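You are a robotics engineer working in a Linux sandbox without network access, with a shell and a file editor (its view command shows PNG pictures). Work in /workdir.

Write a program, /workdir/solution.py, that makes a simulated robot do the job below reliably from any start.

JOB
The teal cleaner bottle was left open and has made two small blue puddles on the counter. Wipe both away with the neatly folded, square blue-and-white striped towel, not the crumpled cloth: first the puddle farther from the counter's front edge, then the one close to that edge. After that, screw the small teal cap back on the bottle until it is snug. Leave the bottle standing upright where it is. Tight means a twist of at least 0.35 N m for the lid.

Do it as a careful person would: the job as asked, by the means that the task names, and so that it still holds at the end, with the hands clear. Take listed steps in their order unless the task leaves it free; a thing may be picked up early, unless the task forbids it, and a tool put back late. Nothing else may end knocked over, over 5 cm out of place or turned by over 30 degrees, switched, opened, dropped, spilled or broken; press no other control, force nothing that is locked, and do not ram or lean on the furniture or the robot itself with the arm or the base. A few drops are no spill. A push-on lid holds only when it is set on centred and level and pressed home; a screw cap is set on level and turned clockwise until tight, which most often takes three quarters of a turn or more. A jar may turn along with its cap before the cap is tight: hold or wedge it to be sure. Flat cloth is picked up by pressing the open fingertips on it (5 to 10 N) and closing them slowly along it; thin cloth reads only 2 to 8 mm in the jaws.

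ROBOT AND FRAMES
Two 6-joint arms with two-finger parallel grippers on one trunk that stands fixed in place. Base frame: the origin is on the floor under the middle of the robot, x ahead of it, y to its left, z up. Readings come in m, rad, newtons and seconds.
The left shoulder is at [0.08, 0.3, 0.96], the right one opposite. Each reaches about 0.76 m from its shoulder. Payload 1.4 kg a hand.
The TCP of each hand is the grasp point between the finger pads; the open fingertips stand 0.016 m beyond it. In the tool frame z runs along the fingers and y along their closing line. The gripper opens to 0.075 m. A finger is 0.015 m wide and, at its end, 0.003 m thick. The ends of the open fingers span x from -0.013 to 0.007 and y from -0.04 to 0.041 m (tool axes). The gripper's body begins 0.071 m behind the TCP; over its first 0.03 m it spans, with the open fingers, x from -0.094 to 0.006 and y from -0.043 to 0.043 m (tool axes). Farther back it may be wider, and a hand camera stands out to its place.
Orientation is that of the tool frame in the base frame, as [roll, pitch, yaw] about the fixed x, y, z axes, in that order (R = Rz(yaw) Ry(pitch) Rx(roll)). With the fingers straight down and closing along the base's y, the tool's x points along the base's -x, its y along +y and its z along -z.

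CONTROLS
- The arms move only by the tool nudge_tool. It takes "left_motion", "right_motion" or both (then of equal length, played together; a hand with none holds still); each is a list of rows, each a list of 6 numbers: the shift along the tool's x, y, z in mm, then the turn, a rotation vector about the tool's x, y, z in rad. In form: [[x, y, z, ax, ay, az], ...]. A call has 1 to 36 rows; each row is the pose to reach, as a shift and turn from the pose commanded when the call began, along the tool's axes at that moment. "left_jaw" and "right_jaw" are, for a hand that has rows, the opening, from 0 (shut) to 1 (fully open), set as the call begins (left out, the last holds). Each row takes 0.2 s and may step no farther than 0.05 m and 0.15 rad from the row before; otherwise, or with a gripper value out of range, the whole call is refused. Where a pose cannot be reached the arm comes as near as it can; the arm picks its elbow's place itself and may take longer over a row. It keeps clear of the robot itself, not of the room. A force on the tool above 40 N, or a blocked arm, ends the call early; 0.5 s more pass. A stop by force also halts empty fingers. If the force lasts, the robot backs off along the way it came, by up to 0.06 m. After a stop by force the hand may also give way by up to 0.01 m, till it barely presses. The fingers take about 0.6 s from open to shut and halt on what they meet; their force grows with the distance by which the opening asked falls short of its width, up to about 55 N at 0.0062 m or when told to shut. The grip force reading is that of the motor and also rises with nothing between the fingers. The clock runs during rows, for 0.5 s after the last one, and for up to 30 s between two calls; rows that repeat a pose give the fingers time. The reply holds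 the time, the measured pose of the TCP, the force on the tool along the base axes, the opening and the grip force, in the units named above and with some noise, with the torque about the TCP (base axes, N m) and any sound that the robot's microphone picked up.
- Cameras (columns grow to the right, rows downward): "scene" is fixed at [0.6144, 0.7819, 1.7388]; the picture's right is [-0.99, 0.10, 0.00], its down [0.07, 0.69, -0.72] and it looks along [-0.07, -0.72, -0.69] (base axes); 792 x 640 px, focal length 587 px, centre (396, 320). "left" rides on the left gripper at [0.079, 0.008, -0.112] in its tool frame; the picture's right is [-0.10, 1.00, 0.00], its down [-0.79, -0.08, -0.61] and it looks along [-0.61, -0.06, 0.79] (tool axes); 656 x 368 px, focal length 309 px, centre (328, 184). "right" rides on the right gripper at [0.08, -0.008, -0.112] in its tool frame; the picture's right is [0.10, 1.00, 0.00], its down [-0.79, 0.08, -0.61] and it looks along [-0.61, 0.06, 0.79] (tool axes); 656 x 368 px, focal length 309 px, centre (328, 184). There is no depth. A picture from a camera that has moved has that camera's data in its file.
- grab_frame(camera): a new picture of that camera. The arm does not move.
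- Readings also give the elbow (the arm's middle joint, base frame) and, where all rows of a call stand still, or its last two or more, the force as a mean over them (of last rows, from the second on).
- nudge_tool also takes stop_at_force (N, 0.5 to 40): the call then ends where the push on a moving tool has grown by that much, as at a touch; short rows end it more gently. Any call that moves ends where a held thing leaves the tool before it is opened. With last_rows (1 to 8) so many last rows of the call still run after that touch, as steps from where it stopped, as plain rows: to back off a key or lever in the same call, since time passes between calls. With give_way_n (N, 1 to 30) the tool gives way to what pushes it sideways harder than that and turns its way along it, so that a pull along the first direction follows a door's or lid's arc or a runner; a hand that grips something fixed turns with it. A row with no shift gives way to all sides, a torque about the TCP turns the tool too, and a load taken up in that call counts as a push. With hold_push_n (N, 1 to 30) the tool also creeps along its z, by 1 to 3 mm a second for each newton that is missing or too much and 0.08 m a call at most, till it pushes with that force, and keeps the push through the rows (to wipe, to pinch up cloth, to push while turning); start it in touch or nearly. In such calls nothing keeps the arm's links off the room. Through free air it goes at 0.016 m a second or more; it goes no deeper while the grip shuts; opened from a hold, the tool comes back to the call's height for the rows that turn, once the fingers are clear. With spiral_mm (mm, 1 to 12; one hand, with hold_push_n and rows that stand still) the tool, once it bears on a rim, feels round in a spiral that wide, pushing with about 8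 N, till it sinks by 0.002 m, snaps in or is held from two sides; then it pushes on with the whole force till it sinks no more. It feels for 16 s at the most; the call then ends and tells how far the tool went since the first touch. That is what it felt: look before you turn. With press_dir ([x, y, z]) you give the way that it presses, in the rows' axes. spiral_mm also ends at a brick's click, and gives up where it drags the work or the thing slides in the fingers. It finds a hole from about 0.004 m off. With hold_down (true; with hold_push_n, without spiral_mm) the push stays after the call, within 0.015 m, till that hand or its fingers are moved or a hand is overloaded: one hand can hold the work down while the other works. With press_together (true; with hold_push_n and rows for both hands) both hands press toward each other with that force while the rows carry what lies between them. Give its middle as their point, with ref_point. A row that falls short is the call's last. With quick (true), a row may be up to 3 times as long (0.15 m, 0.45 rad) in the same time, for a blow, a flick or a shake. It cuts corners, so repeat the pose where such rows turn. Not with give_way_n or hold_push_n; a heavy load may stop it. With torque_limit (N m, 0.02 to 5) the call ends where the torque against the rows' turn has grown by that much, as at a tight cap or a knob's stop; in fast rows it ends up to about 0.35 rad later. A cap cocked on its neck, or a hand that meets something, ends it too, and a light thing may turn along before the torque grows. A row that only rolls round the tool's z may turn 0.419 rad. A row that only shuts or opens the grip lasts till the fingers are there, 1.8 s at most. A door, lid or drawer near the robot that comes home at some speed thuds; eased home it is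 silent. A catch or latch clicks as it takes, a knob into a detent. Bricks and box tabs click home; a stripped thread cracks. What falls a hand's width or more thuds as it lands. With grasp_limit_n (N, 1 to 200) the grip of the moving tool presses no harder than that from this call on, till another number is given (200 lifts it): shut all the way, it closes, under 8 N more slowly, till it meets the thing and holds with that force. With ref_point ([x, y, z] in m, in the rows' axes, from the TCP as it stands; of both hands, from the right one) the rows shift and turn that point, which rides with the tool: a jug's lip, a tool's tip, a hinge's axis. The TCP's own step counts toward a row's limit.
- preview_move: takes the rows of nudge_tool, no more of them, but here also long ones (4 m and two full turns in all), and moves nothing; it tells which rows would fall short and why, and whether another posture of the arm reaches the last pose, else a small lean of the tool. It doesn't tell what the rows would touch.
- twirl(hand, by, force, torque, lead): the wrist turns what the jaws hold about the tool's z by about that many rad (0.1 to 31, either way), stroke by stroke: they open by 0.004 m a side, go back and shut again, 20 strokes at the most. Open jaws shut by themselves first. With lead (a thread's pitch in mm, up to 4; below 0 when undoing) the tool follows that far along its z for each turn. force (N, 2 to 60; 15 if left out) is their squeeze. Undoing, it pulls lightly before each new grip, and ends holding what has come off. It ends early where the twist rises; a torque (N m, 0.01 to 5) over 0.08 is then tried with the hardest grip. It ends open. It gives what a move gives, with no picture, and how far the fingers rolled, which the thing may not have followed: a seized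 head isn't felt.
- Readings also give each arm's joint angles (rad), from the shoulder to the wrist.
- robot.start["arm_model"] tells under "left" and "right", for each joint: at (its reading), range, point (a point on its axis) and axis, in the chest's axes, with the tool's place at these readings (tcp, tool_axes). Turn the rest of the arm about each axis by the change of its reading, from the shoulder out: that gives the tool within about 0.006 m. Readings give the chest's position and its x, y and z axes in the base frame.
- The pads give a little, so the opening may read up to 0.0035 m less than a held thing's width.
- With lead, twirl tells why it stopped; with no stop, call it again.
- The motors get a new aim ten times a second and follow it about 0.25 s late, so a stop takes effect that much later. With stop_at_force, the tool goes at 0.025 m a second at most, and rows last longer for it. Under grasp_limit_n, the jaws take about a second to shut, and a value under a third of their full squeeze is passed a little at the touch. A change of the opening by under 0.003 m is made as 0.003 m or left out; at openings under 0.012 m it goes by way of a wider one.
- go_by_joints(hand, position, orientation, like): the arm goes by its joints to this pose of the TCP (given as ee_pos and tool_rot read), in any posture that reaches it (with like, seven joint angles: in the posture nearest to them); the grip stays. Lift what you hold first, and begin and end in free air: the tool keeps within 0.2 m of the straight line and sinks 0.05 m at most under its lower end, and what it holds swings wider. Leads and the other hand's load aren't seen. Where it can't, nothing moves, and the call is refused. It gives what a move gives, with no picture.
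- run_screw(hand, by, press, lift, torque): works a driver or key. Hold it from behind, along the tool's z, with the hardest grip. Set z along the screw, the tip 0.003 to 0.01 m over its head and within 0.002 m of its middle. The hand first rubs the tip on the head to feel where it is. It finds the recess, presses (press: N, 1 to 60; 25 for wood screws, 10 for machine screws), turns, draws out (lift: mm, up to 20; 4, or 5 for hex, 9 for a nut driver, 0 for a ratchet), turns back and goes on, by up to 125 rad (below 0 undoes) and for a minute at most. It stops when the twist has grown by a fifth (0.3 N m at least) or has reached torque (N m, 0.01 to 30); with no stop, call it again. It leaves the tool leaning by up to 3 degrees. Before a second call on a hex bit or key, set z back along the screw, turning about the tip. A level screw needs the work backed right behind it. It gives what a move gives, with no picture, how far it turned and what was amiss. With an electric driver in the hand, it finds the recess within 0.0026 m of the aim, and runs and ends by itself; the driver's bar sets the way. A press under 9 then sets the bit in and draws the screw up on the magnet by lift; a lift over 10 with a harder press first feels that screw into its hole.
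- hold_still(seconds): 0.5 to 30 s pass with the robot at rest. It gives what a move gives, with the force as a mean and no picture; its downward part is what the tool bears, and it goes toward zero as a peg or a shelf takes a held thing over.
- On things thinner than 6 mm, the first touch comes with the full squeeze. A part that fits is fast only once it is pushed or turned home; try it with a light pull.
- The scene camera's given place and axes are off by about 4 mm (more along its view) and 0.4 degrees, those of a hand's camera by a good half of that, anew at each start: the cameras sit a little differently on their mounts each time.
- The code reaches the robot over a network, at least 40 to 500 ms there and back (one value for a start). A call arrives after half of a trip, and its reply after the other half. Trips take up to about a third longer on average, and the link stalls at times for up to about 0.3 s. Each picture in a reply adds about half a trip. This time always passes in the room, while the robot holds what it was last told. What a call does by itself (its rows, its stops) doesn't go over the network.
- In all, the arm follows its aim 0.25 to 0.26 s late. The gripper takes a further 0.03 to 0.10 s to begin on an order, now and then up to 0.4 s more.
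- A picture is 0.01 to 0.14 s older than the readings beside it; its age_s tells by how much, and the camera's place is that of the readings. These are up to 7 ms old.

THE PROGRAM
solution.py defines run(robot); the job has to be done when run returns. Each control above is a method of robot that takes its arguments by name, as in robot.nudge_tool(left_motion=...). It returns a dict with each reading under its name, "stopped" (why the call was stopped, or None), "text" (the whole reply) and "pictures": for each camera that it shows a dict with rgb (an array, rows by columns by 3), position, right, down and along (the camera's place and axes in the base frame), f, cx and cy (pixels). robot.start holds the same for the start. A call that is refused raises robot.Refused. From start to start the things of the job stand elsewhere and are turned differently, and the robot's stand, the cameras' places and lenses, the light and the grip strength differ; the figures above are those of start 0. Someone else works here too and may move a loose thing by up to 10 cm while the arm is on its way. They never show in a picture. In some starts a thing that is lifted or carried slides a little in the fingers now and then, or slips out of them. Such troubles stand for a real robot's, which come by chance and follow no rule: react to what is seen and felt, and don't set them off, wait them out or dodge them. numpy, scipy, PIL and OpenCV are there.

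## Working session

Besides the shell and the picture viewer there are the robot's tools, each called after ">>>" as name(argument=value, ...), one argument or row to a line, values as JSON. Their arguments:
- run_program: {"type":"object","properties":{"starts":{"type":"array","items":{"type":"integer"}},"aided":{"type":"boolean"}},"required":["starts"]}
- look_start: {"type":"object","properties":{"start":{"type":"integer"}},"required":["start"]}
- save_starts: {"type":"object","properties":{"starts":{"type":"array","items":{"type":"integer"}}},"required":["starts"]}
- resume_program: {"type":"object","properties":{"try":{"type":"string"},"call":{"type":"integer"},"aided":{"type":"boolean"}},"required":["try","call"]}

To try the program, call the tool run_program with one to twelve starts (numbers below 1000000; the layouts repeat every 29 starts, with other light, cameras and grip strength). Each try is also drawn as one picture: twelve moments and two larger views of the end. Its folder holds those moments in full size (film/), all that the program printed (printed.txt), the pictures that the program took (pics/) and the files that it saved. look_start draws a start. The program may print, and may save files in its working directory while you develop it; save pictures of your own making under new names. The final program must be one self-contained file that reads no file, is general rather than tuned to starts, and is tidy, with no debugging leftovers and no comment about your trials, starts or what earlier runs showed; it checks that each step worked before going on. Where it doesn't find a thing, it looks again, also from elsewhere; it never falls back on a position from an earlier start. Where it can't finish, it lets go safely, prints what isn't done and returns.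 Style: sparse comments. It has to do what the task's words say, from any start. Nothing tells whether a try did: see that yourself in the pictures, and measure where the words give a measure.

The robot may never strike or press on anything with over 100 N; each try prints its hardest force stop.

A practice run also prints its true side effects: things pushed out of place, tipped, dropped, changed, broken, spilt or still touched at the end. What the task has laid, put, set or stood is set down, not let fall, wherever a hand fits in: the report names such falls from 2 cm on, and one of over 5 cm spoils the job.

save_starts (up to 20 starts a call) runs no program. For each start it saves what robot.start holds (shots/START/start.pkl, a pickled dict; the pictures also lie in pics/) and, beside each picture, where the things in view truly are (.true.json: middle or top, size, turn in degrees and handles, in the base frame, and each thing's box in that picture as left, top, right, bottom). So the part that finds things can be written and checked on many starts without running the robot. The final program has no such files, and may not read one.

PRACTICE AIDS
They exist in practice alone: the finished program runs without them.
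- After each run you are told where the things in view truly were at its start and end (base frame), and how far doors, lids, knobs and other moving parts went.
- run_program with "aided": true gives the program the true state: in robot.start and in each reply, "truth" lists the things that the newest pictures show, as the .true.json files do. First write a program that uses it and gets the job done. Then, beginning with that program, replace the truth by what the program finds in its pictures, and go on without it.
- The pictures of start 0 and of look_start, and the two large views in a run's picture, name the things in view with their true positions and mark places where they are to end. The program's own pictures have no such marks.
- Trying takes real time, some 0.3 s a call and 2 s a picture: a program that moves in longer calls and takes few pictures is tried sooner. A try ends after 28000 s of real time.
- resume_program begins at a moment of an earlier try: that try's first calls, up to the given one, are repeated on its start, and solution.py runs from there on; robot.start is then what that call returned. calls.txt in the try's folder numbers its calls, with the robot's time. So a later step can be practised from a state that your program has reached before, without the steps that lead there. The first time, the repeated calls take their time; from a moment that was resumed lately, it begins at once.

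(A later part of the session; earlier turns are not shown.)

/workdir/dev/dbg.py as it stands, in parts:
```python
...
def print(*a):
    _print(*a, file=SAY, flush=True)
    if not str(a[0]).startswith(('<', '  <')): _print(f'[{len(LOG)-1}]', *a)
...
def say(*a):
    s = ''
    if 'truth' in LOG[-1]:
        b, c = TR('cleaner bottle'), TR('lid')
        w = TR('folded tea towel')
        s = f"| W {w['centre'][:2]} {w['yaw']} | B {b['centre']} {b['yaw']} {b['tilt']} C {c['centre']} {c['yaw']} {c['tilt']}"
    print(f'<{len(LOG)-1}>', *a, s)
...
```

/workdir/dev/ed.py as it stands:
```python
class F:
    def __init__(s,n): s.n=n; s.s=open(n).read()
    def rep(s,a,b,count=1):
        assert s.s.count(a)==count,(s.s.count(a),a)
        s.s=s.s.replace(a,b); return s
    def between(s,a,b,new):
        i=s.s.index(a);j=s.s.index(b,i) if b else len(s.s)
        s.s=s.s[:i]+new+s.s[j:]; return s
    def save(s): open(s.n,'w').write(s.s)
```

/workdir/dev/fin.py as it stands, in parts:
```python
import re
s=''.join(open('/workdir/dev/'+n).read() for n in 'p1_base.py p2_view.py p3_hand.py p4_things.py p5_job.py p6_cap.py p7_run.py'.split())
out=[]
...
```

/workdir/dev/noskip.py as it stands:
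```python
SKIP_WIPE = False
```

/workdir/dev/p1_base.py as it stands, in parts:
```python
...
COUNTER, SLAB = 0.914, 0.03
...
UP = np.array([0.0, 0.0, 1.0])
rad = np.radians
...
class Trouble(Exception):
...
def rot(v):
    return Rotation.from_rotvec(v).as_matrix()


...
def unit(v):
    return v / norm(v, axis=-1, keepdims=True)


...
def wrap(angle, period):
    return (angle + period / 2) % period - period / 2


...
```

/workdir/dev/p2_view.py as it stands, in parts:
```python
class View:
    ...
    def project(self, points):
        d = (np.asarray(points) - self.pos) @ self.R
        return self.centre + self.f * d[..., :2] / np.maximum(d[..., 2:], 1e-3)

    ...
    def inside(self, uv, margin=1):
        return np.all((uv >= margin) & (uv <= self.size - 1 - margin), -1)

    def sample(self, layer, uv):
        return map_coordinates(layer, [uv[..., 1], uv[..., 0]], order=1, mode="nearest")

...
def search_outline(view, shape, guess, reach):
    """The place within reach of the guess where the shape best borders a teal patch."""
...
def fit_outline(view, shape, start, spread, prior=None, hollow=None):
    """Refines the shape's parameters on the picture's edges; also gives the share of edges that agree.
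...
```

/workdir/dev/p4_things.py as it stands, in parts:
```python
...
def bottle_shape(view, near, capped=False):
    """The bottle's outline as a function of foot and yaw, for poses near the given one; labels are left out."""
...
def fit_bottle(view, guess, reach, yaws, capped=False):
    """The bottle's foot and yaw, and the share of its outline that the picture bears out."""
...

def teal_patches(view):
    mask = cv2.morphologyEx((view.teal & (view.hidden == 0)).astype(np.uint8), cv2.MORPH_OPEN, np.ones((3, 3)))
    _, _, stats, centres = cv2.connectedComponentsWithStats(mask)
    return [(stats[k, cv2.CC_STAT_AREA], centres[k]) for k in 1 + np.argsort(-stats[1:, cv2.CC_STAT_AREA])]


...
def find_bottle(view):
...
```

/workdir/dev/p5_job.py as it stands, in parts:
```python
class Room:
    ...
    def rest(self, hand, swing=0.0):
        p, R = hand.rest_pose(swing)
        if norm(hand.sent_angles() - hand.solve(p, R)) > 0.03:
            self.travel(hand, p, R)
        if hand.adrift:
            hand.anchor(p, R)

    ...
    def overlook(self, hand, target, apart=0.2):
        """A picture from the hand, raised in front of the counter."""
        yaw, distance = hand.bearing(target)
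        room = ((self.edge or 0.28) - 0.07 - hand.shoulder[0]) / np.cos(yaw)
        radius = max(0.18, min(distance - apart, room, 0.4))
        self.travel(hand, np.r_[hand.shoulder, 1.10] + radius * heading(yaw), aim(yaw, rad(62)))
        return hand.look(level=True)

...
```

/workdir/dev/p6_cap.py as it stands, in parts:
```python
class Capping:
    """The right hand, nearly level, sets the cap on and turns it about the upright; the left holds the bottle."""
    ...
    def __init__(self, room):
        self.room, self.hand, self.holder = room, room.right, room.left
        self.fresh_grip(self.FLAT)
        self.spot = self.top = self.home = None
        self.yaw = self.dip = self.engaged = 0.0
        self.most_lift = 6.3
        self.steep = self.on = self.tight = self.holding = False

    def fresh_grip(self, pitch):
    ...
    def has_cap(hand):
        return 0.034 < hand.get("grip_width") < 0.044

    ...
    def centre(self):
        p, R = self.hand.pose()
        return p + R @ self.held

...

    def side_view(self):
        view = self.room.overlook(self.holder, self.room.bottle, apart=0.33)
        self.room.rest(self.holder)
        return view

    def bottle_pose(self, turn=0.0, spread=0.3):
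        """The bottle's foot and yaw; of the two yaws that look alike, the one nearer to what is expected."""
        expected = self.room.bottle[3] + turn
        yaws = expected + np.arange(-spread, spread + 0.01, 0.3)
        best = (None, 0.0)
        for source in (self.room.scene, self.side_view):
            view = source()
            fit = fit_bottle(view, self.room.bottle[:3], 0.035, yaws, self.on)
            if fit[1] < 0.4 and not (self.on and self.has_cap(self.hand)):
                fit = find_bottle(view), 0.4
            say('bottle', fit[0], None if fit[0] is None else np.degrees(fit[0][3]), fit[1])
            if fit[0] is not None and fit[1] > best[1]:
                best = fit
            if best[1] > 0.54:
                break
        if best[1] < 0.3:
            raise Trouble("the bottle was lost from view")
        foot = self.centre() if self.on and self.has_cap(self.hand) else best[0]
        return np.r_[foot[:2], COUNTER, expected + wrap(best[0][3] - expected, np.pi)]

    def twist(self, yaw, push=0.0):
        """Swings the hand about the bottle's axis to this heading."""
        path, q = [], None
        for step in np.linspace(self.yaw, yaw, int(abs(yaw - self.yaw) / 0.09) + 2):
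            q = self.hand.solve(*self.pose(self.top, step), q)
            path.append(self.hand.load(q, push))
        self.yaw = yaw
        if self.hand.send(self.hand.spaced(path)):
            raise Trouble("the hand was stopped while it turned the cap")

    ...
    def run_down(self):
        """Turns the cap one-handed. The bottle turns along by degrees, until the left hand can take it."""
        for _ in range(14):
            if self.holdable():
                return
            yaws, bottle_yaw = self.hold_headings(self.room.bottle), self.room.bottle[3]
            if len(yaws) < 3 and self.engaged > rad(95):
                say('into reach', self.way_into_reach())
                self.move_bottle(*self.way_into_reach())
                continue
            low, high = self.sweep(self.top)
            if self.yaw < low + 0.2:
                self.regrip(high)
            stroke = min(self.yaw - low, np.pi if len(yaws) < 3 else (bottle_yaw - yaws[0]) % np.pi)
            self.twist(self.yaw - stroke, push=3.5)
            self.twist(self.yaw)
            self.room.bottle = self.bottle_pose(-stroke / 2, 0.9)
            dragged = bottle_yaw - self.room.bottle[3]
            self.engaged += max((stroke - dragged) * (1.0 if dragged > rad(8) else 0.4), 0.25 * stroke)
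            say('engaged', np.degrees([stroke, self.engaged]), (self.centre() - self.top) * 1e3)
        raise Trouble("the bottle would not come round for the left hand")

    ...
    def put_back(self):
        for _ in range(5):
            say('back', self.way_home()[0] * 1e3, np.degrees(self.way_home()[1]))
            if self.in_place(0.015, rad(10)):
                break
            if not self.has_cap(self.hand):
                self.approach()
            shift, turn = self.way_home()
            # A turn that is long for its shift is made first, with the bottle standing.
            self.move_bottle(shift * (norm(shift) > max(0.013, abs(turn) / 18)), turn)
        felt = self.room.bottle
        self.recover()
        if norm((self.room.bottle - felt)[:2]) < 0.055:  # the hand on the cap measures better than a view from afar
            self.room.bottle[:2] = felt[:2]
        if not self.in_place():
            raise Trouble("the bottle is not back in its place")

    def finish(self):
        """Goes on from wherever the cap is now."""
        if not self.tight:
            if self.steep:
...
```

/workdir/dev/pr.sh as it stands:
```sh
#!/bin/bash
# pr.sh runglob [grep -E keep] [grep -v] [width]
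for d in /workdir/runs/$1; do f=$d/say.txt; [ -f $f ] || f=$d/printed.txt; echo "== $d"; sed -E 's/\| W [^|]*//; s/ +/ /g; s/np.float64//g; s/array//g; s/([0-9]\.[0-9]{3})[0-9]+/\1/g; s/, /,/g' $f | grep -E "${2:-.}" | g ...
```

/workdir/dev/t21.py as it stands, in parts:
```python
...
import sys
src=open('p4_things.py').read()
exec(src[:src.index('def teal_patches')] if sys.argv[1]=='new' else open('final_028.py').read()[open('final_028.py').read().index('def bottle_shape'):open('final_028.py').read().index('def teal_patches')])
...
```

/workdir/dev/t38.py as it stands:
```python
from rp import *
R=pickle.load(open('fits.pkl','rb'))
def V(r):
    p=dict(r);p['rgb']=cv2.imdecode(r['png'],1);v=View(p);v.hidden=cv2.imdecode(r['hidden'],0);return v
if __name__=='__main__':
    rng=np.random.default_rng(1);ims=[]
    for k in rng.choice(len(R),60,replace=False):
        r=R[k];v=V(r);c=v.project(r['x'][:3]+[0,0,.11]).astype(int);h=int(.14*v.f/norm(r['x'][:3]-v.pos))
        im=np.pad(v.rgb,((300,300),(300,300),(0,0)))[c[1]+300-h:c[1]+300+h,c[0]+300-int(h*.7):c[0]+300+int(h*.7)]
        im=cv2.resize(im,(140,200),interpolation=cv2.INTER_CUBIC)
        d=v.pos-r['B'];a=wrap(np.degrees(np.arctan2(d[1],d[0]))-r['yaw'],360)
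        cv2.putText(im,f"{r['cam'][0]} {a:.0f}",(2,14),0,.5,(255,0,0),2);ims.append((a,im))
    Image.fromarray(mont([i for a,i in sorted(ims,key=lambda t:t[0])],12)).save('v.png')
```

```bash
cd /workdir/dev; cp p6_cap.py p6_053.txt; cp p4_things.py p4_053.txt; cat > /tmp/e.py <<'E'
from ed import F
F('p4_things.py').rep('''def teal_patches(view):''','''def outline_share(view, foot, yaw, capped):
    """The share of the bottle's outline that the picture bears out at this very yaw."""
    shape = bottle_shape(view, np.r_[foot, yaw], capped)
    foot = search_outline(view, shape, foot, 0.02)[1]
    return fit_outline(view, shape, foot, np.array([0.03, 0.03, 0.004]), prior=np.r_[foot[:2], COUNTER])[1]


def label_side(view, pose):
    """Which of the bottle's broad sides bears the white label: 1, -1, or 0 if the picture does not tell."""
    R = rot(UP * pose[3])
    facing = unit((view.pos - pose[:3]) * [1, 1, 0]) @ R[:, 1]
    x, z = np.meshgrid(np.linspace(-0.02, 0.02, 9), np.r_[0.03:0.1:15j, 0.125:0.15:6j])
    uv = view.project(pose[:3] + np.stack([x, np.full_like(x, 0.03 * np.sign(facing)), z], -1) @ R.T)
    shown = view.inside(uv) & (view.sample(view.hidden, uv) == 0)
    teal, label = shown & (view.sample(view.tint, uv) > 0.5), z < 0.11
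    if abs(facing) < 0.5 or teal[~label].mean() < 0.7:
        return 0
    light = view.sample(view.img[..., 1], uv)
    pale = shown & ~teal & (light > 1.1 * np.median(light[teal & ~label]))
    white = pale[label].mean() > 0.75 and teal[label].mean() < 0.12
    coloured = pale[label].mean() < 0.3 and teal[label].mean() > 0.5
    return np.sign(facing) * (int(white) - int(coloured))


def teal_patches(view):''').save()
f=F('p6_cap.py')
f.between('''    def bottle_pose(self''','''    def twist(self''','''    def bottle_sights(self, yaws):
        """Fits of the bottle with their views: from afar and, unless that leaves no doubt, from the left hand."""
        for source in (self.room.scene, self.side_view):
            view = source()
            pose, share = fit_bottle(view, self.room.bottle[:3], 0.035, yaws, self.on)
            if share < 0.4 and not (self.on and self.has_cap(self.hand)):
                pose, share = find_bottle(view), 0.4
            say('bottle', pose, None if pose is None else np.degrees(pose[3]), share)
            if pose is not None and share > 0.3:
                yield pose, view
                if share > 0.54:
                    return

    def bottle_pose(self, turn=0.0, spread=0.3):
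        """The bottle's foot and yaw; of the two yaws that look alike, the label or else the expectation picks one."""
        expected = self.room.bottle[3] + turn
        sights = list(self.bottle_sights(expected + np.arange(-spread, spread + 0.01, 0.3)))
        if not sights:
            raise Trouble("the bottle was lost from view")
        # From one side alone, the outline can fit the mirrored yaw as well.
        support = [sum(outline_share(view, own[:3], pose[3], self.on) for own, view in sights) for pose, _ in sights]
        pose, view = sights[np.argmax(support)]
        yaw = expected + wrap(pose[3] - expected, np.pi)
        side = label_side(view, np.r_[pose[:3], yaw])
        self.label = self.label or side
        say('yaw', round(np.degrees(yaw)), side, self.label, 'FLIP' * int(side * self.label < 0))
        foot = self.centre() if self.on and self.has_cap(self.hand) else pose
        return np.r_[foot[:2], COUNTER, yaw - np.pi * (side * self.label < 0)]

''')
f.rep('''        self.most_lift = 6.3
''','''        self.most_lift = 6.3
        self.label = 0
''')
f.rep("dragged = bottle_yaw - self.room.bottle[3]","dragged = max(bottle_yaw - self.room.bottle[3], 0.0)")
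f.save()
E
PYTHONPATH=. python3 /tmp/e.py; cat > t43.py <<'E'
from t38 import *
from multiprocessing import Pool
def job(k):
    r=R[k];v=V(r);s=label_side(v,r['x'])
    return s,s*np.sign(np.cos(r['x'][3]-rad(r['yaw']))),r['share'],r['cam']=='left'
A=np.array(Pool(2).map(job,range(len(R))),float)
m=A[:,2]>0.3
print(m.sum(),'right',(A[m,1]>0).sum(),'wrong',(A[m,1]<0).sum(),'none',(A[m,1]==0).sum(),[(R[k]['run'],R[k]['i'],R[k]['share']) for k in np.flatnonzero(A[:,1]<0)])
first={}
for r,a in zip(R,A):
    first.setdefault(r['run'],[]).append(int(a[1]))
print('first evidence at',np.bincount([next((i for i,x in enumerate(v) if x),20) for v in first.values() if len(v)>2]))
E
python3 t43.py
```

```text
1092 right 531 wrong 1 none 560 [('020_start7', 94, 0.4925373134328358)]
first evidence at [58 24 18  6  0  0  0  2  2  0  0  1  0  0  0  0  0  0  0  0  2]
```

```bash
cd /workdir/dev; ./mk.sh p4_things.py p5_job.py p6_cap.py p7_run.py noskip.py dbg.py
```

```text
(no output)
```

>>> run_program(
  starts=[6914,7,3095],
  aided=true,
)

```text
start 6914: the program ran to its end; ended at 419 s after 296 calls; force stops 0; side effects: none; picture: runs/055_start6914/film.png
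truly, at the start (base frame, m): folded tea towel middle [0.68, 0.3, 0.922], turned -90.0 degrees; cleaner bottle middle [0.627, -0.282, 1.038], turned 148.0 degrees; lid middle [0.55, -0.08, 0.926], turned -90.0 degrees; utensil drawer middle [0.688, 0.228, 0.727], slid to 0.0 (shut 0.0, open 0.42); towel drawer middle [0.687, -0.44, 0.725], slid to 0.0 (shut 0.0, open 0.42); dish cloth middle [0.702, 0.532, 0.927], its own corners [[0.622, 0.569, 0.915], [0.635, 0.51, 0.916], [0.769, 0.43, 0.915], [0.778, 0.639, 0.915]], 53% lying open
truly, at the end (base frame, m): folded tea towel middle [0.695, 0.29, 0.922], turned -96.0 degrees; cleaner bottle middle [0.619, -0.274, 1.038], turned 141.0 degrees; lid middle [0.619, -0.274, 1.154], turned 26.0 degrees
truly, parts that move: utensil drawer slides from 0 (shut) to 420 (open) mm: 0 at the start, 0 to 0 on the way, 0 at the end; towel drawer slides from 0 (shut) to 420 (open) mm: 0 at the start, 0 to 0 on the way, 0 at the end
[117] Trouble: the bottle did not come up with the hand.
[255] Trouble: the bottle slipped out of the fingers.
[289] Trouble: the bottle slipped out of the fingers.
[296] Both puddles are wiped and the cap is tight.

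start 7: the program ran to its end; ended at 402 s after 257 calls; force stops 0; side effects: none; picture: runs/055_start7/film.png
truly, at the start (base frame, m): folded tea towel middle [0.68, 0.3, 0.922], turned -90.0 degrees; cleaner bottle middle [0.557, -0.335, 1.038], turned -9.0 degrees; lid middle [0.55, -0.08, 0.926], turned -90.0 degrees; utensil drawer middle [0.688, 0.228, 0.727], slid to 0.0 (shut 0.0, open 0.42); dish cloth middle [0.702, 0.532, 0.927], its own corners [[0.622, 0.569, 0.915], [0.635, 0.51, 0.916], [0.769, 0.43, 0.915], [0.778, 0.639, 0.915]], 53% lying open; towel drawer middle [0.687, -0.44, 0.725], slid to 0.0 (shut 0.0, open 0.42)
truly, at the end (base frame, m): folded tea towel middle [0.695, 0.287, 0.922], turned -88.0 degrees; cleaner bottle middle [0.55, -0.326, 1.038], turned -8.0 degrees; lid middle [0.55, -0.326, 1.154], turned 45.0 degrees
truly, parts that move: utensil drawer slides from 0 (shut) to 420 (open) mm: 0 at the start, 0 to 0 on the way, 0 at the end; towel drawer slides from 0 (shut) to 420 (open) mm: 0 at the start, 0 to 0 on the way, 0 at the end
[116] Trouble: the bottle did not come up with the hand.
[257] Both puddles are wiped and the cap is tight.

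start 3095: the program ran to its end; ended at 328 s after 247 calls; force stops 0; side effects: none; picture: runs/055_start3095/film.png
truly, at the start (base frame, m): folded tea towel middle [0.68, 0.3, 0.922], turned -90.0 degrees; cleaner bottle middle [0.624, -0.337, 1.038], turned 128.0 degrees; lid middle [0.55, -0.08, 0.926], turned -90.0 degrees; utensil drawer middle [0.688, 0.228, 0.727], slid to 0.0 (shut 0.0, open 0.42); towel drawer middle [0.687, -0.44, 0.725], slid to 0.0 (shut 0.0, open 0.42); dish cloth middle [0.702, 0.532, 0.927], its own corners [[0.622, 0.569, 0.915], [0.635, 0.51, 0.916], [0.769, 0.43, 0.915], [0.778, 0.639, 0.915]], 53% lying open
truly, at the end (base frame, m): folded tea towel middle [0.681, 0.299, 0.922], turned -90.0 degrees; cleaner bottle middle [0.621, -0.334, 1.038], turned 129.0 degrees; lid middle [0.621, -0.334, 1.154], turned 30.0 degrees
truly, parts that move: utensil drawer slides from 0 (shut) to 420 (open) mm: 0 at the start, 0 to 0 on the way, 0 at the end; towel drawer slides from 0 (shut) to 420 (open) mm: 0 at the start, 0 to 0 on the way, 0 at the end
[247] Both puddles are wiped and the cap is tight.
```

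```bash
cd /workdir/dev; ./pr.sh '055*' 'yaw|Trouble|back' '' 150; cat > inj.py <<'E'
_run_down = Capping.run_down
def run_down(self):
    _run_down(self)
    self.room.bottle[3] += np.pi
    say('INJECT')
Capping.run_down = run_down
E
./mk.sh p4_things.py p5_job.py p6_cap.py p7_run.py skip.py inj.py dbg.py
```

```text
== /workdir/runs/055_start3095
<76> yaw 130 0 0 | B [0.624,-0.337,1.038] 128.0 0 C [0.513,-0.329,1.193] -94.0 1
<100> yaw 99 -0.0 -0.0 | B [0.617,-0.341,1.038] 97.0 1 C [0.618,-0.34,1.156] -138.0 1
<112> yaw 67 1.0 1.0 | B [0.618,-0.336,1.038] 67.0 0 C [0.618,-0.336,1.155] 135.0 0
<135> yaw 123 0 1.0 | B [0.542,-0.239,1.038] 124.0 0 C [0.542,-0.24,1.155] -168.0 0
<216> yaw 121 0 1.0 | B [0.541,-0.24,1.038] 122.0 0 C [0.541,-0.239,1.154] 22.0 0
<216> back [ 81.427 -95.987 0. ] 8.700 | B [0.541,-0.24,1.038] 122.0 0 C [0.541,-0.239,1.154] 22.0 0
<241> yaw 128 0 1.0 | B [0.621,-0.334,1.038] 129.0 0 C [0.621,-0.334,1.154] 30.0 0
<241> back [ 1.475 -1.292 0. ] 1.985 | B [0.621,-0.334,1.038] 129.0 0 C [0.621,-0.334,1.154] 30.0 0
<246> yaw 128 0 1.0 | B [0.621,-0.334,1.038] 129.0 0 C [0.621,-0.334,1.154] 30.0 0
== /workdir/runs/055_start6914
<68> yaw 146 1.0 1.0 | B [0.627,-0.282,1.038] 148.0 0 C [0.523,-0.274,1.178] -89.0 3
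<95> yaw 106 0 1.0 | B [0.617,-0.288,1.039] 111.0 1 C [0.619,-0.285,1.157] -133.0 1
<108> yaw 92 0 1.0 | B [0.607,-0.29,1.039] 87.0 2 C [0.61,-0.288,1.156] 140.0 2
Trouble: the bottle did not come up with the hand.
<122> yaw 89 0 1.0 | B [0.612,-0.291,1.038] 87.0 0 C [0.612,-0.291,1.155] 140.0 0
<138> yaw 80 0 1.0 | B [0.61,-0.289,1.038] 79.0 1 C [0.611,-0.289,1.155] 95.0 1
<151> yaw 55 -0.0 1.0 | B [0.6,-0.289,1.039] 49.0 1 C [0.601,-0.286,1.155] 8.0 1
<176> yaw 115 0 1.0 | B [0.55,-0.223,1.038] 118.0 0 C [0.549,-0.224,1.155] 77.0 0
<237> yaw 115 0 1.0 | B [0.544,-0.225,1.039] 114.0 1 C [0.542,-0.225,1.154] 0.0 1
<237> back [ 84.616 -54.691 0. ] 31.191 | B [0.544,-0.225,1.039] 114.0 1 C [0.542,-0.225,1.154] 0.0 1
Trouble: the bottle slipped out of the fingers.
<260> yaw 128 0 1.0 | B [0.574,-0.231,1.038] 125.0 0 C [0.574,-0.231,1.154] 10.0 0
<260> back [ 49.596 -55.236 0. ] 18.266 | B [0.574,-0.231,1.038] 125.0 0 C [0.574,-0.231,1.154] 10.0 0
Trouble: the bottle slipped out of the fingers.
<294> yaw 140 1.0 1.0 | B [0.619,-0.274,1.038] 141.0 0 C [0.619,-0.274,1.154] 26.0 0
<294> back [ 1.892 -9.139 0. ] 5.980 | B [0.619,-0.274,1.038] 141.0 0 C [0.619,-0.274,1.154] 26.0 0
<295> yaw 140 1.0 1.0 | B [0.619,-0.274,1.038] 141.0 0 C [0.619,-0.274,1.154] 26.0 0
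== /workdir/runs/055_start7
<68> yaw -9 -0.0 -0.0 | B [0.557,-0.335,1.038] -9.0 0 C [0.437,-0.318,1.186] -94.0 1
<96> yaw -39 0 0 | B [0.553,-0.322,1.038] -54.0 1 C [0.555,-0.321,1.156] -138.0 1
<109> yaw -86 0 0 | B [0.545,-0.314,1.039] -82.0 2 C [0.549,-0.312,1.156] 134.0 2
Trouble: the bottle did not come up with the hand.
<121> yaw -79 0 0 | B [0.547,-0.308,1.038] -82.0 0 C [0.547,-0.308,1.155] 134.0 0
<138> yaw -91 0 0 | B [0.547,-0.304,1.039] -90.0 1 C [0.548,-0.301,1.156] 88.0 1
<148> yaw -114 0 0 | B [0.54,-0.297,1.039] -111.0 1 C [0.543,-0.296,1.155] 1.0 1
<170> yaw -48 1.0 1.0 | B [0.534,-0.243,1.038] -49.0 1 C [0.535,-0.244,1.155] 63.0 1
<221> yaw -52 1.0 1.0 | B [0.53,-0.246,1.039] -52.0 1 C [0.529,-0.244,1.154] 1.0 1
<221> back [ 30.286 -87.844 0. ] 42.717 | B [0.53,-0.246,1.039] -52.0 1 C [0.529,-0.244,1.154] 1.0 1
<251> yaw -7 1.0 1.0 | B [0.552,-0.326,1.038] -8.0 1 C [0.553,-0.326,1.154] 45.0 1
<251> back [ 2.328 -2.931 0. ] -1.563 | B [0.552,-0.326,1.038] -8.0 1 C [0.553,-0.326,1.154] 45.0 1
<256> yaw -7 -0.0 1.0 | B [0.55,-0.326,1.038] -8.0 0 C [0.55,-0.326,1.154] 45.0 0
```

```bash
cd /workdir/dev; grep -c INJECT ../solution.py; grep -n "SKIP_WIPE =" ../solution.py; ls -d /workdir/runs/05[4-9]*; sed -n '/def bottle_sights/,/def twist/p' p6_cap.py
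```

```text
1
1646:SKIP_WIPE = True
/workdir/runs/054_start6914
/workdir/runs/055_start3095
/workdir/runs/055_start6914
/workdir/runs/055_start7
    def bottle_sights(self, yaws):
        """Fits of the bottle with their views: from afar and, unless that leaves no doubt, from the left hand."""
        for source in (self.room.scene, self.side_view):
            view = source()
            pose, share = fit_bottle(view, self.room.bottle[:3], 0.035, yaws, self.on)
            if share < 0.4 and not (self.on and self.has_cap(self.hand)):
                pose, share = find_bottle(view), 0.4
            say('bottle', pose, None if pose is None else np.degrees(pose[3]), share)
            if pose is not None and share > 0.3:
                yield pose, view
                if share > 0.54:
                    return

    def bottle_pose(self, turn=0.0, spread=0.3):
        """The bottle's foot and yaw; of the two yaws that look alike, the label or else the expectation picks one."""
        expected = self.room.bottle[3] + turn
        sights = list(self.bottle_sights(expected + np.arange(-spread, spread + 0.01, 0.3)))
        if not sights:
            raise Trouble("the bottle was lost from view")
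        # From one side alone, the outline can fit the mirrored yaw as well.
        support = [sum(outline_share(view, own[:3], pose[3], self.on) for own, view in sights) for pose, _ in sights]
        pose, view = sights[np.argmax(support)]
        yaw = expected + wrap(pose[3] - expected, np.pi)
        side = label_side(view, np.r_[pose[:3], yaw])
        self.label = self.label or side
        say('yaw', round(np.degrees(yaw)), side, self.label, 'FLIP' * int(side * self.label < 0))
        foot = self.centre() if self.on and self.has_cap(self.hand) else pose
        return np.r_[foot[:2], COUNTER, yaw - np.pi * (side * self.label < 0)]

    def twist(self, yaw, push=0.0):
```

```bash
cd /workdir/dev; ./pr.sh '055_start6914' 'lifted|carry|Trouble|STOP|TEXT|regrip|engaged' '' 170; ./pr.sh '055_start7' 'lifted|Trouble|STOP|TEXT|engaged' '' 170
```

```text
== /workdir/runs/055_start6914
<95> engaged [71.748 32.149] [-2.677 -3.978 -0.352] | B [0.617,-0.288,1.039] 111.0 1 C [0.619,-0.285,1.157] -133.0 1
<99> regrip [ 0.605 -0.295 1.158] [ 0.618 -0.285 1.159] | B [0.615,-0.29,1.038] 111.0 0 C [0.615,-0.29,1.156] -133.0 0
<108> engaged [ 88. 106.028] [-1.634 -2.280 -0.255] | B [0.607,-0.29,1.039] 87.0 2 C [0.61,-0.288,1.156] 140.0 2
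<116> lifted 4.5 18.701 0.684 | B [0.614,-0.29,1.039] 88.0 1 C [0.616,-0.288,1.156] 140.0 1
Trouble: the bottle did not come up with the hand.
<130> regrip [ 0.606 -0.294 1.157] [ 0.608 -0.294 1.158] | B [0.612,-0.291,1.038] 87.0 0 C [0.612,-0.291,1.155] 140.0 0
<138> engaged [43.936 34.936] [-1.748 -2.184 0.926 ] | B [0.61,-0.289,1.038] 79.0 1 C [0.611,-0.289,1.155] 95.0 1
<142> regrip [ 0.597 -0.292 1.156] [ 0.606 -0.294 1.157] | B [0.608,-0.289,1.038] 79.0 0 C [0.608,-0.289,1.155] 95.0 0
<151> engaged [88. 97.912] [-2.822 -2.852 -3.064] | B [0.6,-0.289,1.039] 49.0 1 C [0.601,-0.286,1.155] 8.0 1
<157> lifted 3.300 7.302 0.988 | B [0.602,-0.287,1.045] 49.0 1 C [0.603,-0.285,1.161] 8.0 1
<159> carry 2.673 3.616 | B [0.597,-0.272,1.039] 59.0 1 C [0.599,-0.27,1.155] 18.0 2
<161> carry 4.085 3.862 | B [0.589,-0.263,1.04] 68.0 1 C [0.591,-0.262,1.156] 27.0 1
<163> carry 5.904 4.016 | B [0.581,-0.257,1.041] 78.0 1 C [0.582,-0.256,1.157] 37.0 1
<165> carry 9.005 4.016 | B [0.575,-0.248,1.044] 87.0 0 C [0.576,-0.248,1.161] 47.0 0
<167> carry 9.149 4.009 | B [0.567,-0.24,1.044] 97.0 0 C [0.567,-0.24,1.161] 56.0 0
<169> carry 8.927 4.012 | B [0.559,-0.233,1.044] 107.0 0 C [0.559,-0.233,1.161] 66.0 0
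<171> carry 7.918 4.066 | B [0.55,-0.224,1.044] 116.0 1 C [0.551,-0.225,1.16] 75.0 1
<180> regrip [ 0.540 -0.224 1.157] [ 0.544 -0.232 1.156] | B [0.55,-0.223,1.038] 118.0 0 C [0.55,-0.223,1.154] 77.0 0
<221> regrip [ 0.534 -0.228 1.152] [ 0.540 -0.224 1.157] | B [0.547,-0.224,1.038] 117.0 0 C [0.546,-0.223,1.154] 6.0 0
<241> regrip [ 0.541 -0.227 1.156] [ 0.534 -0.228 1.152] | B [0.546,-0.226,1.038] 115.0 0 C [0.546,-0.226,1.154] 0.0 0
<252> lifted 5.100 9.549 1.001 | B [0.548,-0.222,1.045] 115.0 0 C [0.548,-0.222,1.161] 0.0 0
<254> carry 19.505 4.574 | B [0.563,-0.231,1.056] 121.0 1 C [0.56,-0.231,1.171] 6.0 1
 <255> STOP stopped in row 3 (right hand): the held thing left the tool; the commanded pose is now the measured one
Trouble: the bottle slipped out of the fingers.
<268> regrip [ 0.567 -0.232 1.155] [ 0.57 -0.231 1.156] | B [0.574,-0.231,1.038] 125.0 0 C [0.574,-0.231,1.154] 10.0 0
<282> lifted 5.100 9.745 1.002 | B [0.574,-0.227,1.045] 125.0 0 C [0.574,-0.227,1.161] 10.0 0
<284> carry 19.879 4.556 | B [0.585,-0.238,1.056] 129.0 2 C [0.581,-0.238,1.172] 14.0 2
<286> carry 12.543 4.378 | B [0.595,-0.252,1.049] 134.0 1 C [0.593,-0.252,1.164] 19.0 1
<288> carry 13.400 4.158 | B [0.607,-0.265,1.05] 138.0 1 C [0.606,-0.265,1.165] 23.0 1
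 <289> STOP stopped in row 3 (right hand): the held thing left the tool; the commanded pose is now the measured one
Trouble: the bottle slipped out of the fingers.
== /workdir/runs/055_start7
<96> engaged [87.094 56.980] [-2.141 -0.296 0.317] | B [0.553,-0.322,1.038] -54.0 1 C [0.555,-0.321,1.156] -138.0 1
<109> engaged [88. 98.084] [-3.571 -3.334 -0.021] | B [0.545,-0.314,1.039] -82.0 2 C [0.549,-0.312,1.156] 134.0 2
<115> lifted 3.300 10.418 0.896 | B [0.549,-0.307,1.038] -82.0 1 C [0.551,-0.306,1.156] 134.0 1
Trouble: the bottle did not come up with the hand.
<138> engaged [45.491 33.176] [-2.119 -2.224 -2.194] | B [0.547,-0.304,1.039] -90.0 1 C [0.548,-0.301,1.156] 88.0 1
<148> engaged [88. 97.705] [-2.978 -2.912 -0.946] | B [0.54,-0.297,1.039] -111.0 1 C [0.543,-0.296,1.155] 1.0 1
<156> lifted 4.5 7.426 1.010 | B [0.545,-0.294,1.044] -111.0 0 C [0.546,-0.293,1.161] 1.0 0
<236> lifted 4.5 6.090 0.997 | B [0.532,-0.246,1.043] -52.0 1 C [0.533,-0.245,1.158] 2.0 1
```

>>> run_program(
  starts=[1,7,12,20,3095,26],
  aided=true,
)

```text
start 1: the program ran to its end; ended at 314 s after 223 calls; force stops 0; side effects: folded tea towel was laid on the spill, not wiped over it; picture: runs/056_start1/film.png
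truly, at the start (base frame, m): folded tea towel middle [0.68, 0.35, 0.922], turned -90.0 degrees; cleaner bottle middle [0.644, -0.222, 1.038], turned 52.0 degrees; lid middle [0.55, -0.03, 0.926], turned -90.0 degrees; utensil drawer middle [0.688, 0.278, 0.727], slid to 0.0 (shut 0.0, open 0.42); towel drawer middle [0.687, -0.39, 0.725], slid to 0.0 (shut 0.0, open 0.42); dish cloth middle [0.702, 0.582, 0.927], its own corners [[0.622, 0.619, 0.915], [0.635, 0.56, 0.916], [0.769, 0.48, 0.915], [0.778, 0.689, 0.915]], 53% lying open; mug middle [0.805, -0.33, 0.961], turned -120.0 degrees
truly, at the end (base frame, m): folded tea towel middle [0.68, 0.35, 0.922], turned -90.0 degrees; cleaner bottle middle [0.638, -0.22, 1.038], turned 50.0 degrees; lid middle [0.638, -0.22, 1.154], turned 33.0 degrees
truly, parts that move: utensil drawer slides from 0 (shut) to 420 (open) mm: 0 at the start, 0 to 0 on the way, 0 at the end; towel drawer slides from 0 (shut) to 420 (open) mm: 0 at the start, 0 to 0 on the way, 0 at the end
[182] Trouble: the bottle slipped out of the fingers.
[223] Not done: wiping the far puddle, wiping the near puddle.

start 7: the program ran to its end; ended at 351 s after 235 calls; force stops 0; side effects: folded tea towel was laid on the spill, not wiped over it; picture: runs/056_start7/film.png
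truly, at the start (base frame, m): folded tea towel middle [0.68, 0.3, 0.922], turned -90.0 degrees; cleaner bottle middle [0.557, -0.335, 1.038], turned -9.0 degrees; lid middle [0.55, -0.08, 0.926], turned -90.0 degrees; utensil drawer middle [0.688, 0.228, 0.727], slid to 0.0 (shut 0.0, open 0.42); dish cloth middle [0.702, 0.532, 0.927], its own corners [[0.622, 0.569, 0.915], [0.635, 0.51, 0.916], [0.769, 0.43, 0.915], [0.778, 0.639, 0.915]], 53% lying open; towel drawer middle [0.687, -0.44, 0.725], slid to 0.0 (shut 0.0, open 0.42)
truly, at the end (base frame, m): folded tea towel middle [0.68, 0.3, 0.922], turned -90.0 degrees; cleaner bottle middle [0.553, -0.321, 1.038], turned -12.0 degrees; lid middle [0.553, -0.321, 1.154], turned 40.0 degrees
truly, parts that move: utensil drawer slides from 0 (shut) to 420 (open) mm: 0 at the start, 0 to 0 on the way, 0 at the end; towel drawer slides from 0 (shut) to 420 (open) mm: 0 at the start, 0 to 0 on the way, 0 at the end
[235] Not done: wiping the far puddle, wiping the near puddle.

start 12: the program ran to its end; ended at 291 s after 203 calls; force stops 0; side effects: floor cleaner was pushed out of place; folded tea towel was laid on the spill, not wiped over it; picture: runs/056_start12/film.png
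truly, at the start (base frame, m): folded tea towel middle [0.68, 0.3, 0.922], turned -90.0 degrees; cleaner bottle middle [0.627, -0.282, 1.038], turned 148.0 degrees; lid middle [0.55, -0.08, 0.926], turned -90.0 degrees; utensil drawer middle [0.688, 0.228, 0.727], slid to 0.0 (shut 0.0, open 0.42); towel drawer middle [0.687, -0.44, 0.725], slid to 0.0 (shut 0.0, open 0.42); dish cloth middle [0.702, 0.532, 0.927], its own corners [[0.622, 0.569, 0.915], [0.635, 0.51, 0.916], [0.769, 0.43, 0.915], [0.778, 0.639, 0.915]], 53% lying open
truly, at the end (base frame, m): folded tea towel middle [0.68, 0.3, 0.922], turned -90.0 degrees; cleaner bottle middle [0.627, -0.274, 1.038], turned -35.0 degrees; lid middle [0.627, -0.274, 1.154], turned -142.0 degrees
truly, parts that move: utensil drawer slides from 0 (shut) to 420 (open) mm: 0 at the start, 0 to 0 on the way, 0 at the end; towel drawer slides from 0 (shut) to 420 (open) mm: 0 at the start, 0 to 0 on the way, 0 at the end
[203] Not done: wiping the far puddle, wiping the near puddle.

start 20: the program ran to its end; ended at 264 s after 186 calls; force stops 0; side effects: folded tea towel was laid on the spill, not wiped over it; picture: runs/056_start20/film.png
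truly, at the start (base frame, m): folded tea towel middle [0.68, 0.2, 0.922], turned -90.0 degrees; cleaner bottle middle [0.587, -0.272, 1.038], turned 175.0 degrees; lid middle [0.55, -0.18, 0.926], turned -90.0 degrees; utensil drawer middle [0.688, 0.128, 0.727], slid to 0.0 (shut 0.0, open 0.42)
truly, at the end (base frame, m): folded tea towel middle [0.68, 0.2, 0.922], turned -90.0 degrees; cleaner bottle middle [0.573, -0.269, 1.038], turned 171.0 degrees; lid middle [0.573, -0.269, 1.154], turned 48.0 degrees
truly, parts that move: utensil drawer slides from 0 (shut) to 420 (open) mm: 0 at the start, 0 to 0 on the way, 0 at the end
[67] Trouble: the bottle slipped out of the fingers.
[179] Trouble: the bottle slipped out of the fingers.
[186] Not done: wiping the far puddle, wiping the near puddle.

start 3095: the program ran to its end; ended at 263 s after 208 calls; force stops 0; side effects: floor cleaner was pushed out of place; folded tea towel was laid on the spill, not wiped over it; picture: runs/056_start3095/film.png
truly, at the start (base frame, m): folded tea towel middle [0.68, 0.3, 0.922], turned -90.0 degrees; cleaner bottle middle [0.624, -0.337, 1.038], turned 128.0 degrees; lid middle [0.55, -0.08, 0.926], turned -90.0 degrees; utensil drawer middle [0.688, 0.228, 0.727], slid to 0.0 (shut 0.0, open 0.42); towel drawer middle [0.687, -0.44, 0.725], slid to 0.0 (shut 0.0, open 0.42); dish cloth middle [0.702, 0.532, 0.927], its own corners [[0.622, 0.569, 0.915], [0.635, 0.51, 0.916], [0.769, 0.43, 0.915], [0.778, 0.639, 0.915]], 53% lying open
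truly, at the end (base frame, m): folded tea towel middle [0.68, 0.3, 0.922], turned -90.0 degrees; cleaner bottle middle [0.624, -0.332, 1.038], turned -48.0 degrees; lid middle [0.624, -0.332, 1.154], turned -151.0 degrees
truly, parts that move: utensil drawer slides from 0 (shut) to 420 (open) mm: 0 at the start, 0 to 0 on the way, 0 at the end; towel drawer slides from 0 (shut) to 420 (open) mm: 0 at the start, 0 to 0 on the way, 0 at the end
[208] Not done: wiping the far puddle, wiping the near puddle.

start 26: the program ran to its end; ended at 286 s after 215 calls; force stops 0; side effects: folded tea towel was laid on the spill, not wiped over it; picture: runs/056_start26/film.png
truly, at the start (base frame, m): folded tea towel middle [0.68, 0.3, 0.922], turned -90.0 degrees; cleaner bottle middle [0.646, -0.204, 1.038], turned -61.0 degrees; lid middle [0.55, -0.08, 0.926], turned -90.0 degrees; utensil drawer middle [0.688, 0.228, 0.727], slid to 0.0 (shut 0.0, open 0.42); towel drawer middle [0.687, -0.44, 0.725], slid to 0.0 (shut 0.0, open 0.42); dish cloth middle [0.702, 0.532, 0.927], its own corners [[0.622, 0.569, 0.915], [0.635, 0.51, 0.916], [0.769, 0.43, 0.915], [0.778, 0.639, 0.915]], 53% lying open; mug middle [0.805, -0.38, 0.961], turned -120.0 degrees
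truly, at the end (base frame, m): folded tea towel middle [0.68, 0.3, 0.922], turned -90.0 degrees; cleaner bottle middle [0.648, -0.206, 1.038], turned -62.0 degrees; lid middle [0.648, -0.206, 1.153], turned 33.0 degrees
truly, parts that move: utensil drawer slides from 0 (shut) to 420 (open) mm: 0 at the start, 0 to 0 on the way, 0 at the end; towel drawer slides from 0 (shut) to 420 (open) mm: 0 at the start, 0 to 0 on the way, 0 at the end
[215] Not done: wiping the far puddle, wiping the near puddle.
```

```bash
cd /workdir/dev; cp final_052.py ../solution.py; ./pr.sh '056*' 'yaw|Trouble|INJECT|Not done' '' 90 | cut -d'C' -f1-2 | sed 's/ C \[.*//'
```

```text
== /workdir/runs/056_start1
<21> yaw 53 0 0 | B [0.644,-0.222,1.038] 52.0 0
<41> yaw 9 1.0 1.0 | B [0.646,-0.219,1.038] 7.0 0
<51> yaw -56 1.0 1.0 | B [0.645,-0.221,1.038] -56.0 0
<61> yaw -74 1.0 1.0 | B [0.647,-0.222,1.038] -74.0 1
<77> yaw -46 1.0 1.0 | B [0.597,-0.176,1.038] -48.0 1
<77> INJECT | B [0.597,-0.176,1.038] -48.0 1 
<156> yaw 133 -1.0 1.0 FLIP | B [0.6,-0.176,1.038] -47.0 0
<174> yaw 53 0 1.0 | B [0.6,-0.187,1.038] 51.0 0
Trouble: the bottle slipped out of the fingers.
<187> yaw 54 0 1.0 | B [0.609,-0.195,1.038] 52.0 0
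<217> yaw 48 0 1.0 | B [0.639,-0.222,1.038] 50.0 1
<222> yaw 52 0 1.0 | B [0.638,-0.22,1.038] 50.0 0
Not done: wiping the far puddle,wiping the near puddle.
== /workdir/runs/056_start12
<25> yaw 148 0 0 | B [0.627,-0.282,1.038] 148.0 0
<46> yaw 98 1.0 1.0 | B [0.622,-0.289,1.038] 99.0 1
<57> yaw 80 1.0 1.0 | B [0.619,-0.288,1.039] 79.0 1
<76> yaw 125 0 1.0 | B [0.559,-0.223,1.038] 127.0 1
<76> INJECT | B [0.559,-0.223,1.038] 127.0 1 
<161> yaw 302 0 1.0 | B [0.557,-0.226,1.038] 125.0 0
<177> yaw 156 0 1.0 | B [0.553,-0.224,1.038] -27.0 1
<197> yaw 141 0 1.0 | B [0.629,-0.275,1.038] -35.0 1
<202> yaw 141 0 1.0 | B [0.627,-0.274,1.038] -35.0 0
Not done: wiping the far puddle,wiping the near puddle.
== /workdir/runs/056_start20
<22> yaw 176 1.0 1.0 | B [0.587,-0.272,1.038] 175.0 0
<47> yaw 128 1.0 1.0 | B [0.576,-0.281,1.039] 127.0 2
<57> yaw 109 0 1.0 | B [0.569,-0.28,1.039] 108.0 1
Trouble: the bottle slipped out of the fingers.
<72> yaw 118 1.0 1.0 | B [0.545,-0.266,1.038] 118.0 0
<82> INJECT | B [0.546,-0.264,1.038] 118.0 1 
<160> yaw 295 -1.0 1.0 FLIP | B [0.541,-0.267,1.039] 114.0 1
<168> yaw 175 1.0 1.0 | B [0.543,-0.261,1.038] 175.0 0
Trouble: the bottle slipped out of the fingers.
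<184> yaw 173 1.0 1.0 | B [0.573,-0.269,1.038] 171.0 0
<185> yaw 171 1.0 1.0 | B [0.573,-0.269,1.038] 171.0 0
Not done: wiping the far puddle,wiping the near puddle.
== /workdir/runs/056_start26
<21> yaw 120 -1.0 -1.0 | B [0.646,-0.204,1.038] -61.0 0
<40> yaw 65 0 -1.0 | B [0.644,-0.215,1.038] -114.0 0
<51> yaw 40 0 -1.0 | B [0.647,-0.219,1.039] -135.0 2
<60> yaw 3 -1.0 -1.0 | B [0.65,-0.228,1.038] -177.0 0
<86> yaw -38 -1.0 -1.0 | B [0.604,-0.183,1.038] 140.0 0
<86> INJECT | B [0.604,-0.183,1.038] 140.0 0 
<168> yaw 141 1.0 -1.0 FLIP | B [0.606,-0.182,1.038] 139.0 1
<188> yaw 118 0 -1.0 | B [0.597,-0.163,1.038] -62.0 0
<209> yaw 121 0 -1.0 | B [0.648,-0.206,1.038] -62.0 0
<214> yaw 128 -1.0 -1.0 | B [0.648,-0.206,1.038] -62.0 0
Not done: wiping the far puddle,wiping the near puddle.
== /workdir/runs/056_start3095
<22> yaw 130 0 0 | B [0.624,-0.337,1.038] 128.0 0
<47> yaw 91 1.0 1.0 | B [0.618,-0.339,1.038] 90.0 0
<57> yaw 78 1.0 1.0 | B [0.616,-0.335,1.038] 75.0 1
<84> yaw 124 0 1.0 | B [0.542,-0.242,1.039] 125.0 2
<84> INJECT | B [0.542,-0.242,1.039] 125.0 2 
<164> yaw 300 0 1.0 | B [0.54,-0.246,1.038] 122.0 0
<178> yaw 132 0 1.0 | B [0.537,-0.246,1.038] -47.0 0
<202> yaw 131 0 1.0 | B [0.624,-0.332,1.038] -48.0 0
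<207> yaw 130 0 1.0 | B [0.624,-0.332,1.038] -48.0 0
Not done: wiping the far puddle,wiping the near puddle.
== /workdir/runs/056_start7
<25> yaw -9 -0.0 -0.0 | B [0.557,-0.335,1.038] -9.0 0
<51> yaw -59 -0.0 -0.0 | B [0.542,-0.335,1.039] -56.0 2
<61> yaw -100 0 0 | B [0.534,-0.328,1.038] -98.0 1
<74> yaw -123 0.0 0.0 | B [0.526,-0.32,1.039] -123.0 1
<97> yaw -54 1.0 1.0 | B [0.528,-0.251,1.038] -55.0 0
<97> INJECT | B [0.528,-0.251,1.038] -55.0 0 
<163> yaw 119 0 1.0 | B [0.522,-0.252,1.039] -62.0 2
<179> yaw -9 -1.0 1.0 FLIP | B [0.513,-0.237,1.038] 171.0 1
<198> yaw -363 1.0 1.0 | B [0.494,-0.215,1.038] -6.0 0
<226> yaw -367 -0.0 1.0 | B [0.554,-0.321,1.038] -12.0 1
<234> yaw -372 1.0 1.0 | B [0.553,-0.321,1.038] -12.0 0
Not done: wiping the far puddle,wiping the near puddle.
```

```bash
cd /workdir/dev; cat > /tmp/e.py <<'E'
from ed import F
f=F('p6_cap.py')
f.rep('''    def side_view(self):
        view = self.room.overlook(self.holder, self.room.bottle, apart=0.33)
        self.room.rest(self.holder)
        return view
''','''    def side_view(self, hand):
        view = self.room.overlook(hand, self.room.bottle, apart=0.33)
        self.room.rest(hand)
        return view
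''')
f.rep("for source in (self.room.scene, self.side_view):","for source in (self.room.scene, lambda: self.side_view(self.holder)):")
f.rep('''    def bottle_pose(self, turn''','''    def missed_turn(self, view, pose):
        """Half a turn if the label shows on the other side than at first, or else none."""
        side = label_side(view, pose)
        self.label = self.label or side
        say('yaw', round(np.degrees(pose[3])), side, self.label, 'FLIP' * int(side * self.label < 0))
        return -np.pi * (side * self.label < 0)

    def bottle_pose(self, turn''')
f.between('''        yaw = expected + wrap(pose[3] - expected, np.pi)
''','''    def twist(self''','''        pose[3] = expected + wrap(pose[3] - expected, np.pi)
        foot = self.centre() if self.on and self.has_cap(self.hand) else pose
        return np.r_[foot[:2], COUNTER, pose[3] + self.missed_turn(view, pose)]

''')
f.rep('''            self.room.bottle[:2] = felt[:2]
''','''            self.room.bottle[:2] = felt[:2]
        view = self.side_view(self.hand)
        pose, share = fit_bottle(view, self.room.bottle[:3], 0.035, self.room.bottle[3:], capped=True)
        say('right sees', pose, share)
        if share > 0.4 and abs(pose[3] - self.room.bottle[3]) < rad(20):
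            self.room.bottle[3] += self.missed_turn(view, pose)
''')
f.save()
E
PYTHONPATH=. python3 /tmp/e.py; ./mk.sh p4_things.py p5_job.py p6_cap.py p7_run.py skip.py inj.py dbg.py; sed -n '/def put_back/,/def finish/p' p6_cap.py
```

```text
    def put_back(self):
        for _ in range(5):
            say('back', self.way_home()[0] * 1e3, np.degrees(self.way_home()[1]))
            if self.in_place(0.015, rad(10)):
                break
            if not self.has_cap(self.hand):
                self.approach()
            shift, turn = self.way_home()
            # A turn that is long for its shift is made first, with the bottle standing.
            self.move_bottle(shift * (norm(shift) > max(0.013, abs(turn) / 18)), turn)
        felt = self.room.bottle
        self.recover()
        if norm((self.room.bottle - felt)[:2]) < 0.055:  # the hand on the cap measures better than a view from afar
            self.room.bottle[:2] = felt[:2]
        view = self.side_view(self.hand)
        pose, share = fit_bottle(view, self.room.bottle[:3], 0.035, self.room.bottle[3:], capped=True)
        say('right sees', pose, share)
        if share > 0.4 and abs(pose[3] - self.room.bottle[3]) < rad(20):
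            self.room.bottle[3] += self.missed_turn(view, pose)
        if not self.in_place():
            raise Trouble("the bottle is not back in its place")

    def finish(self):
```

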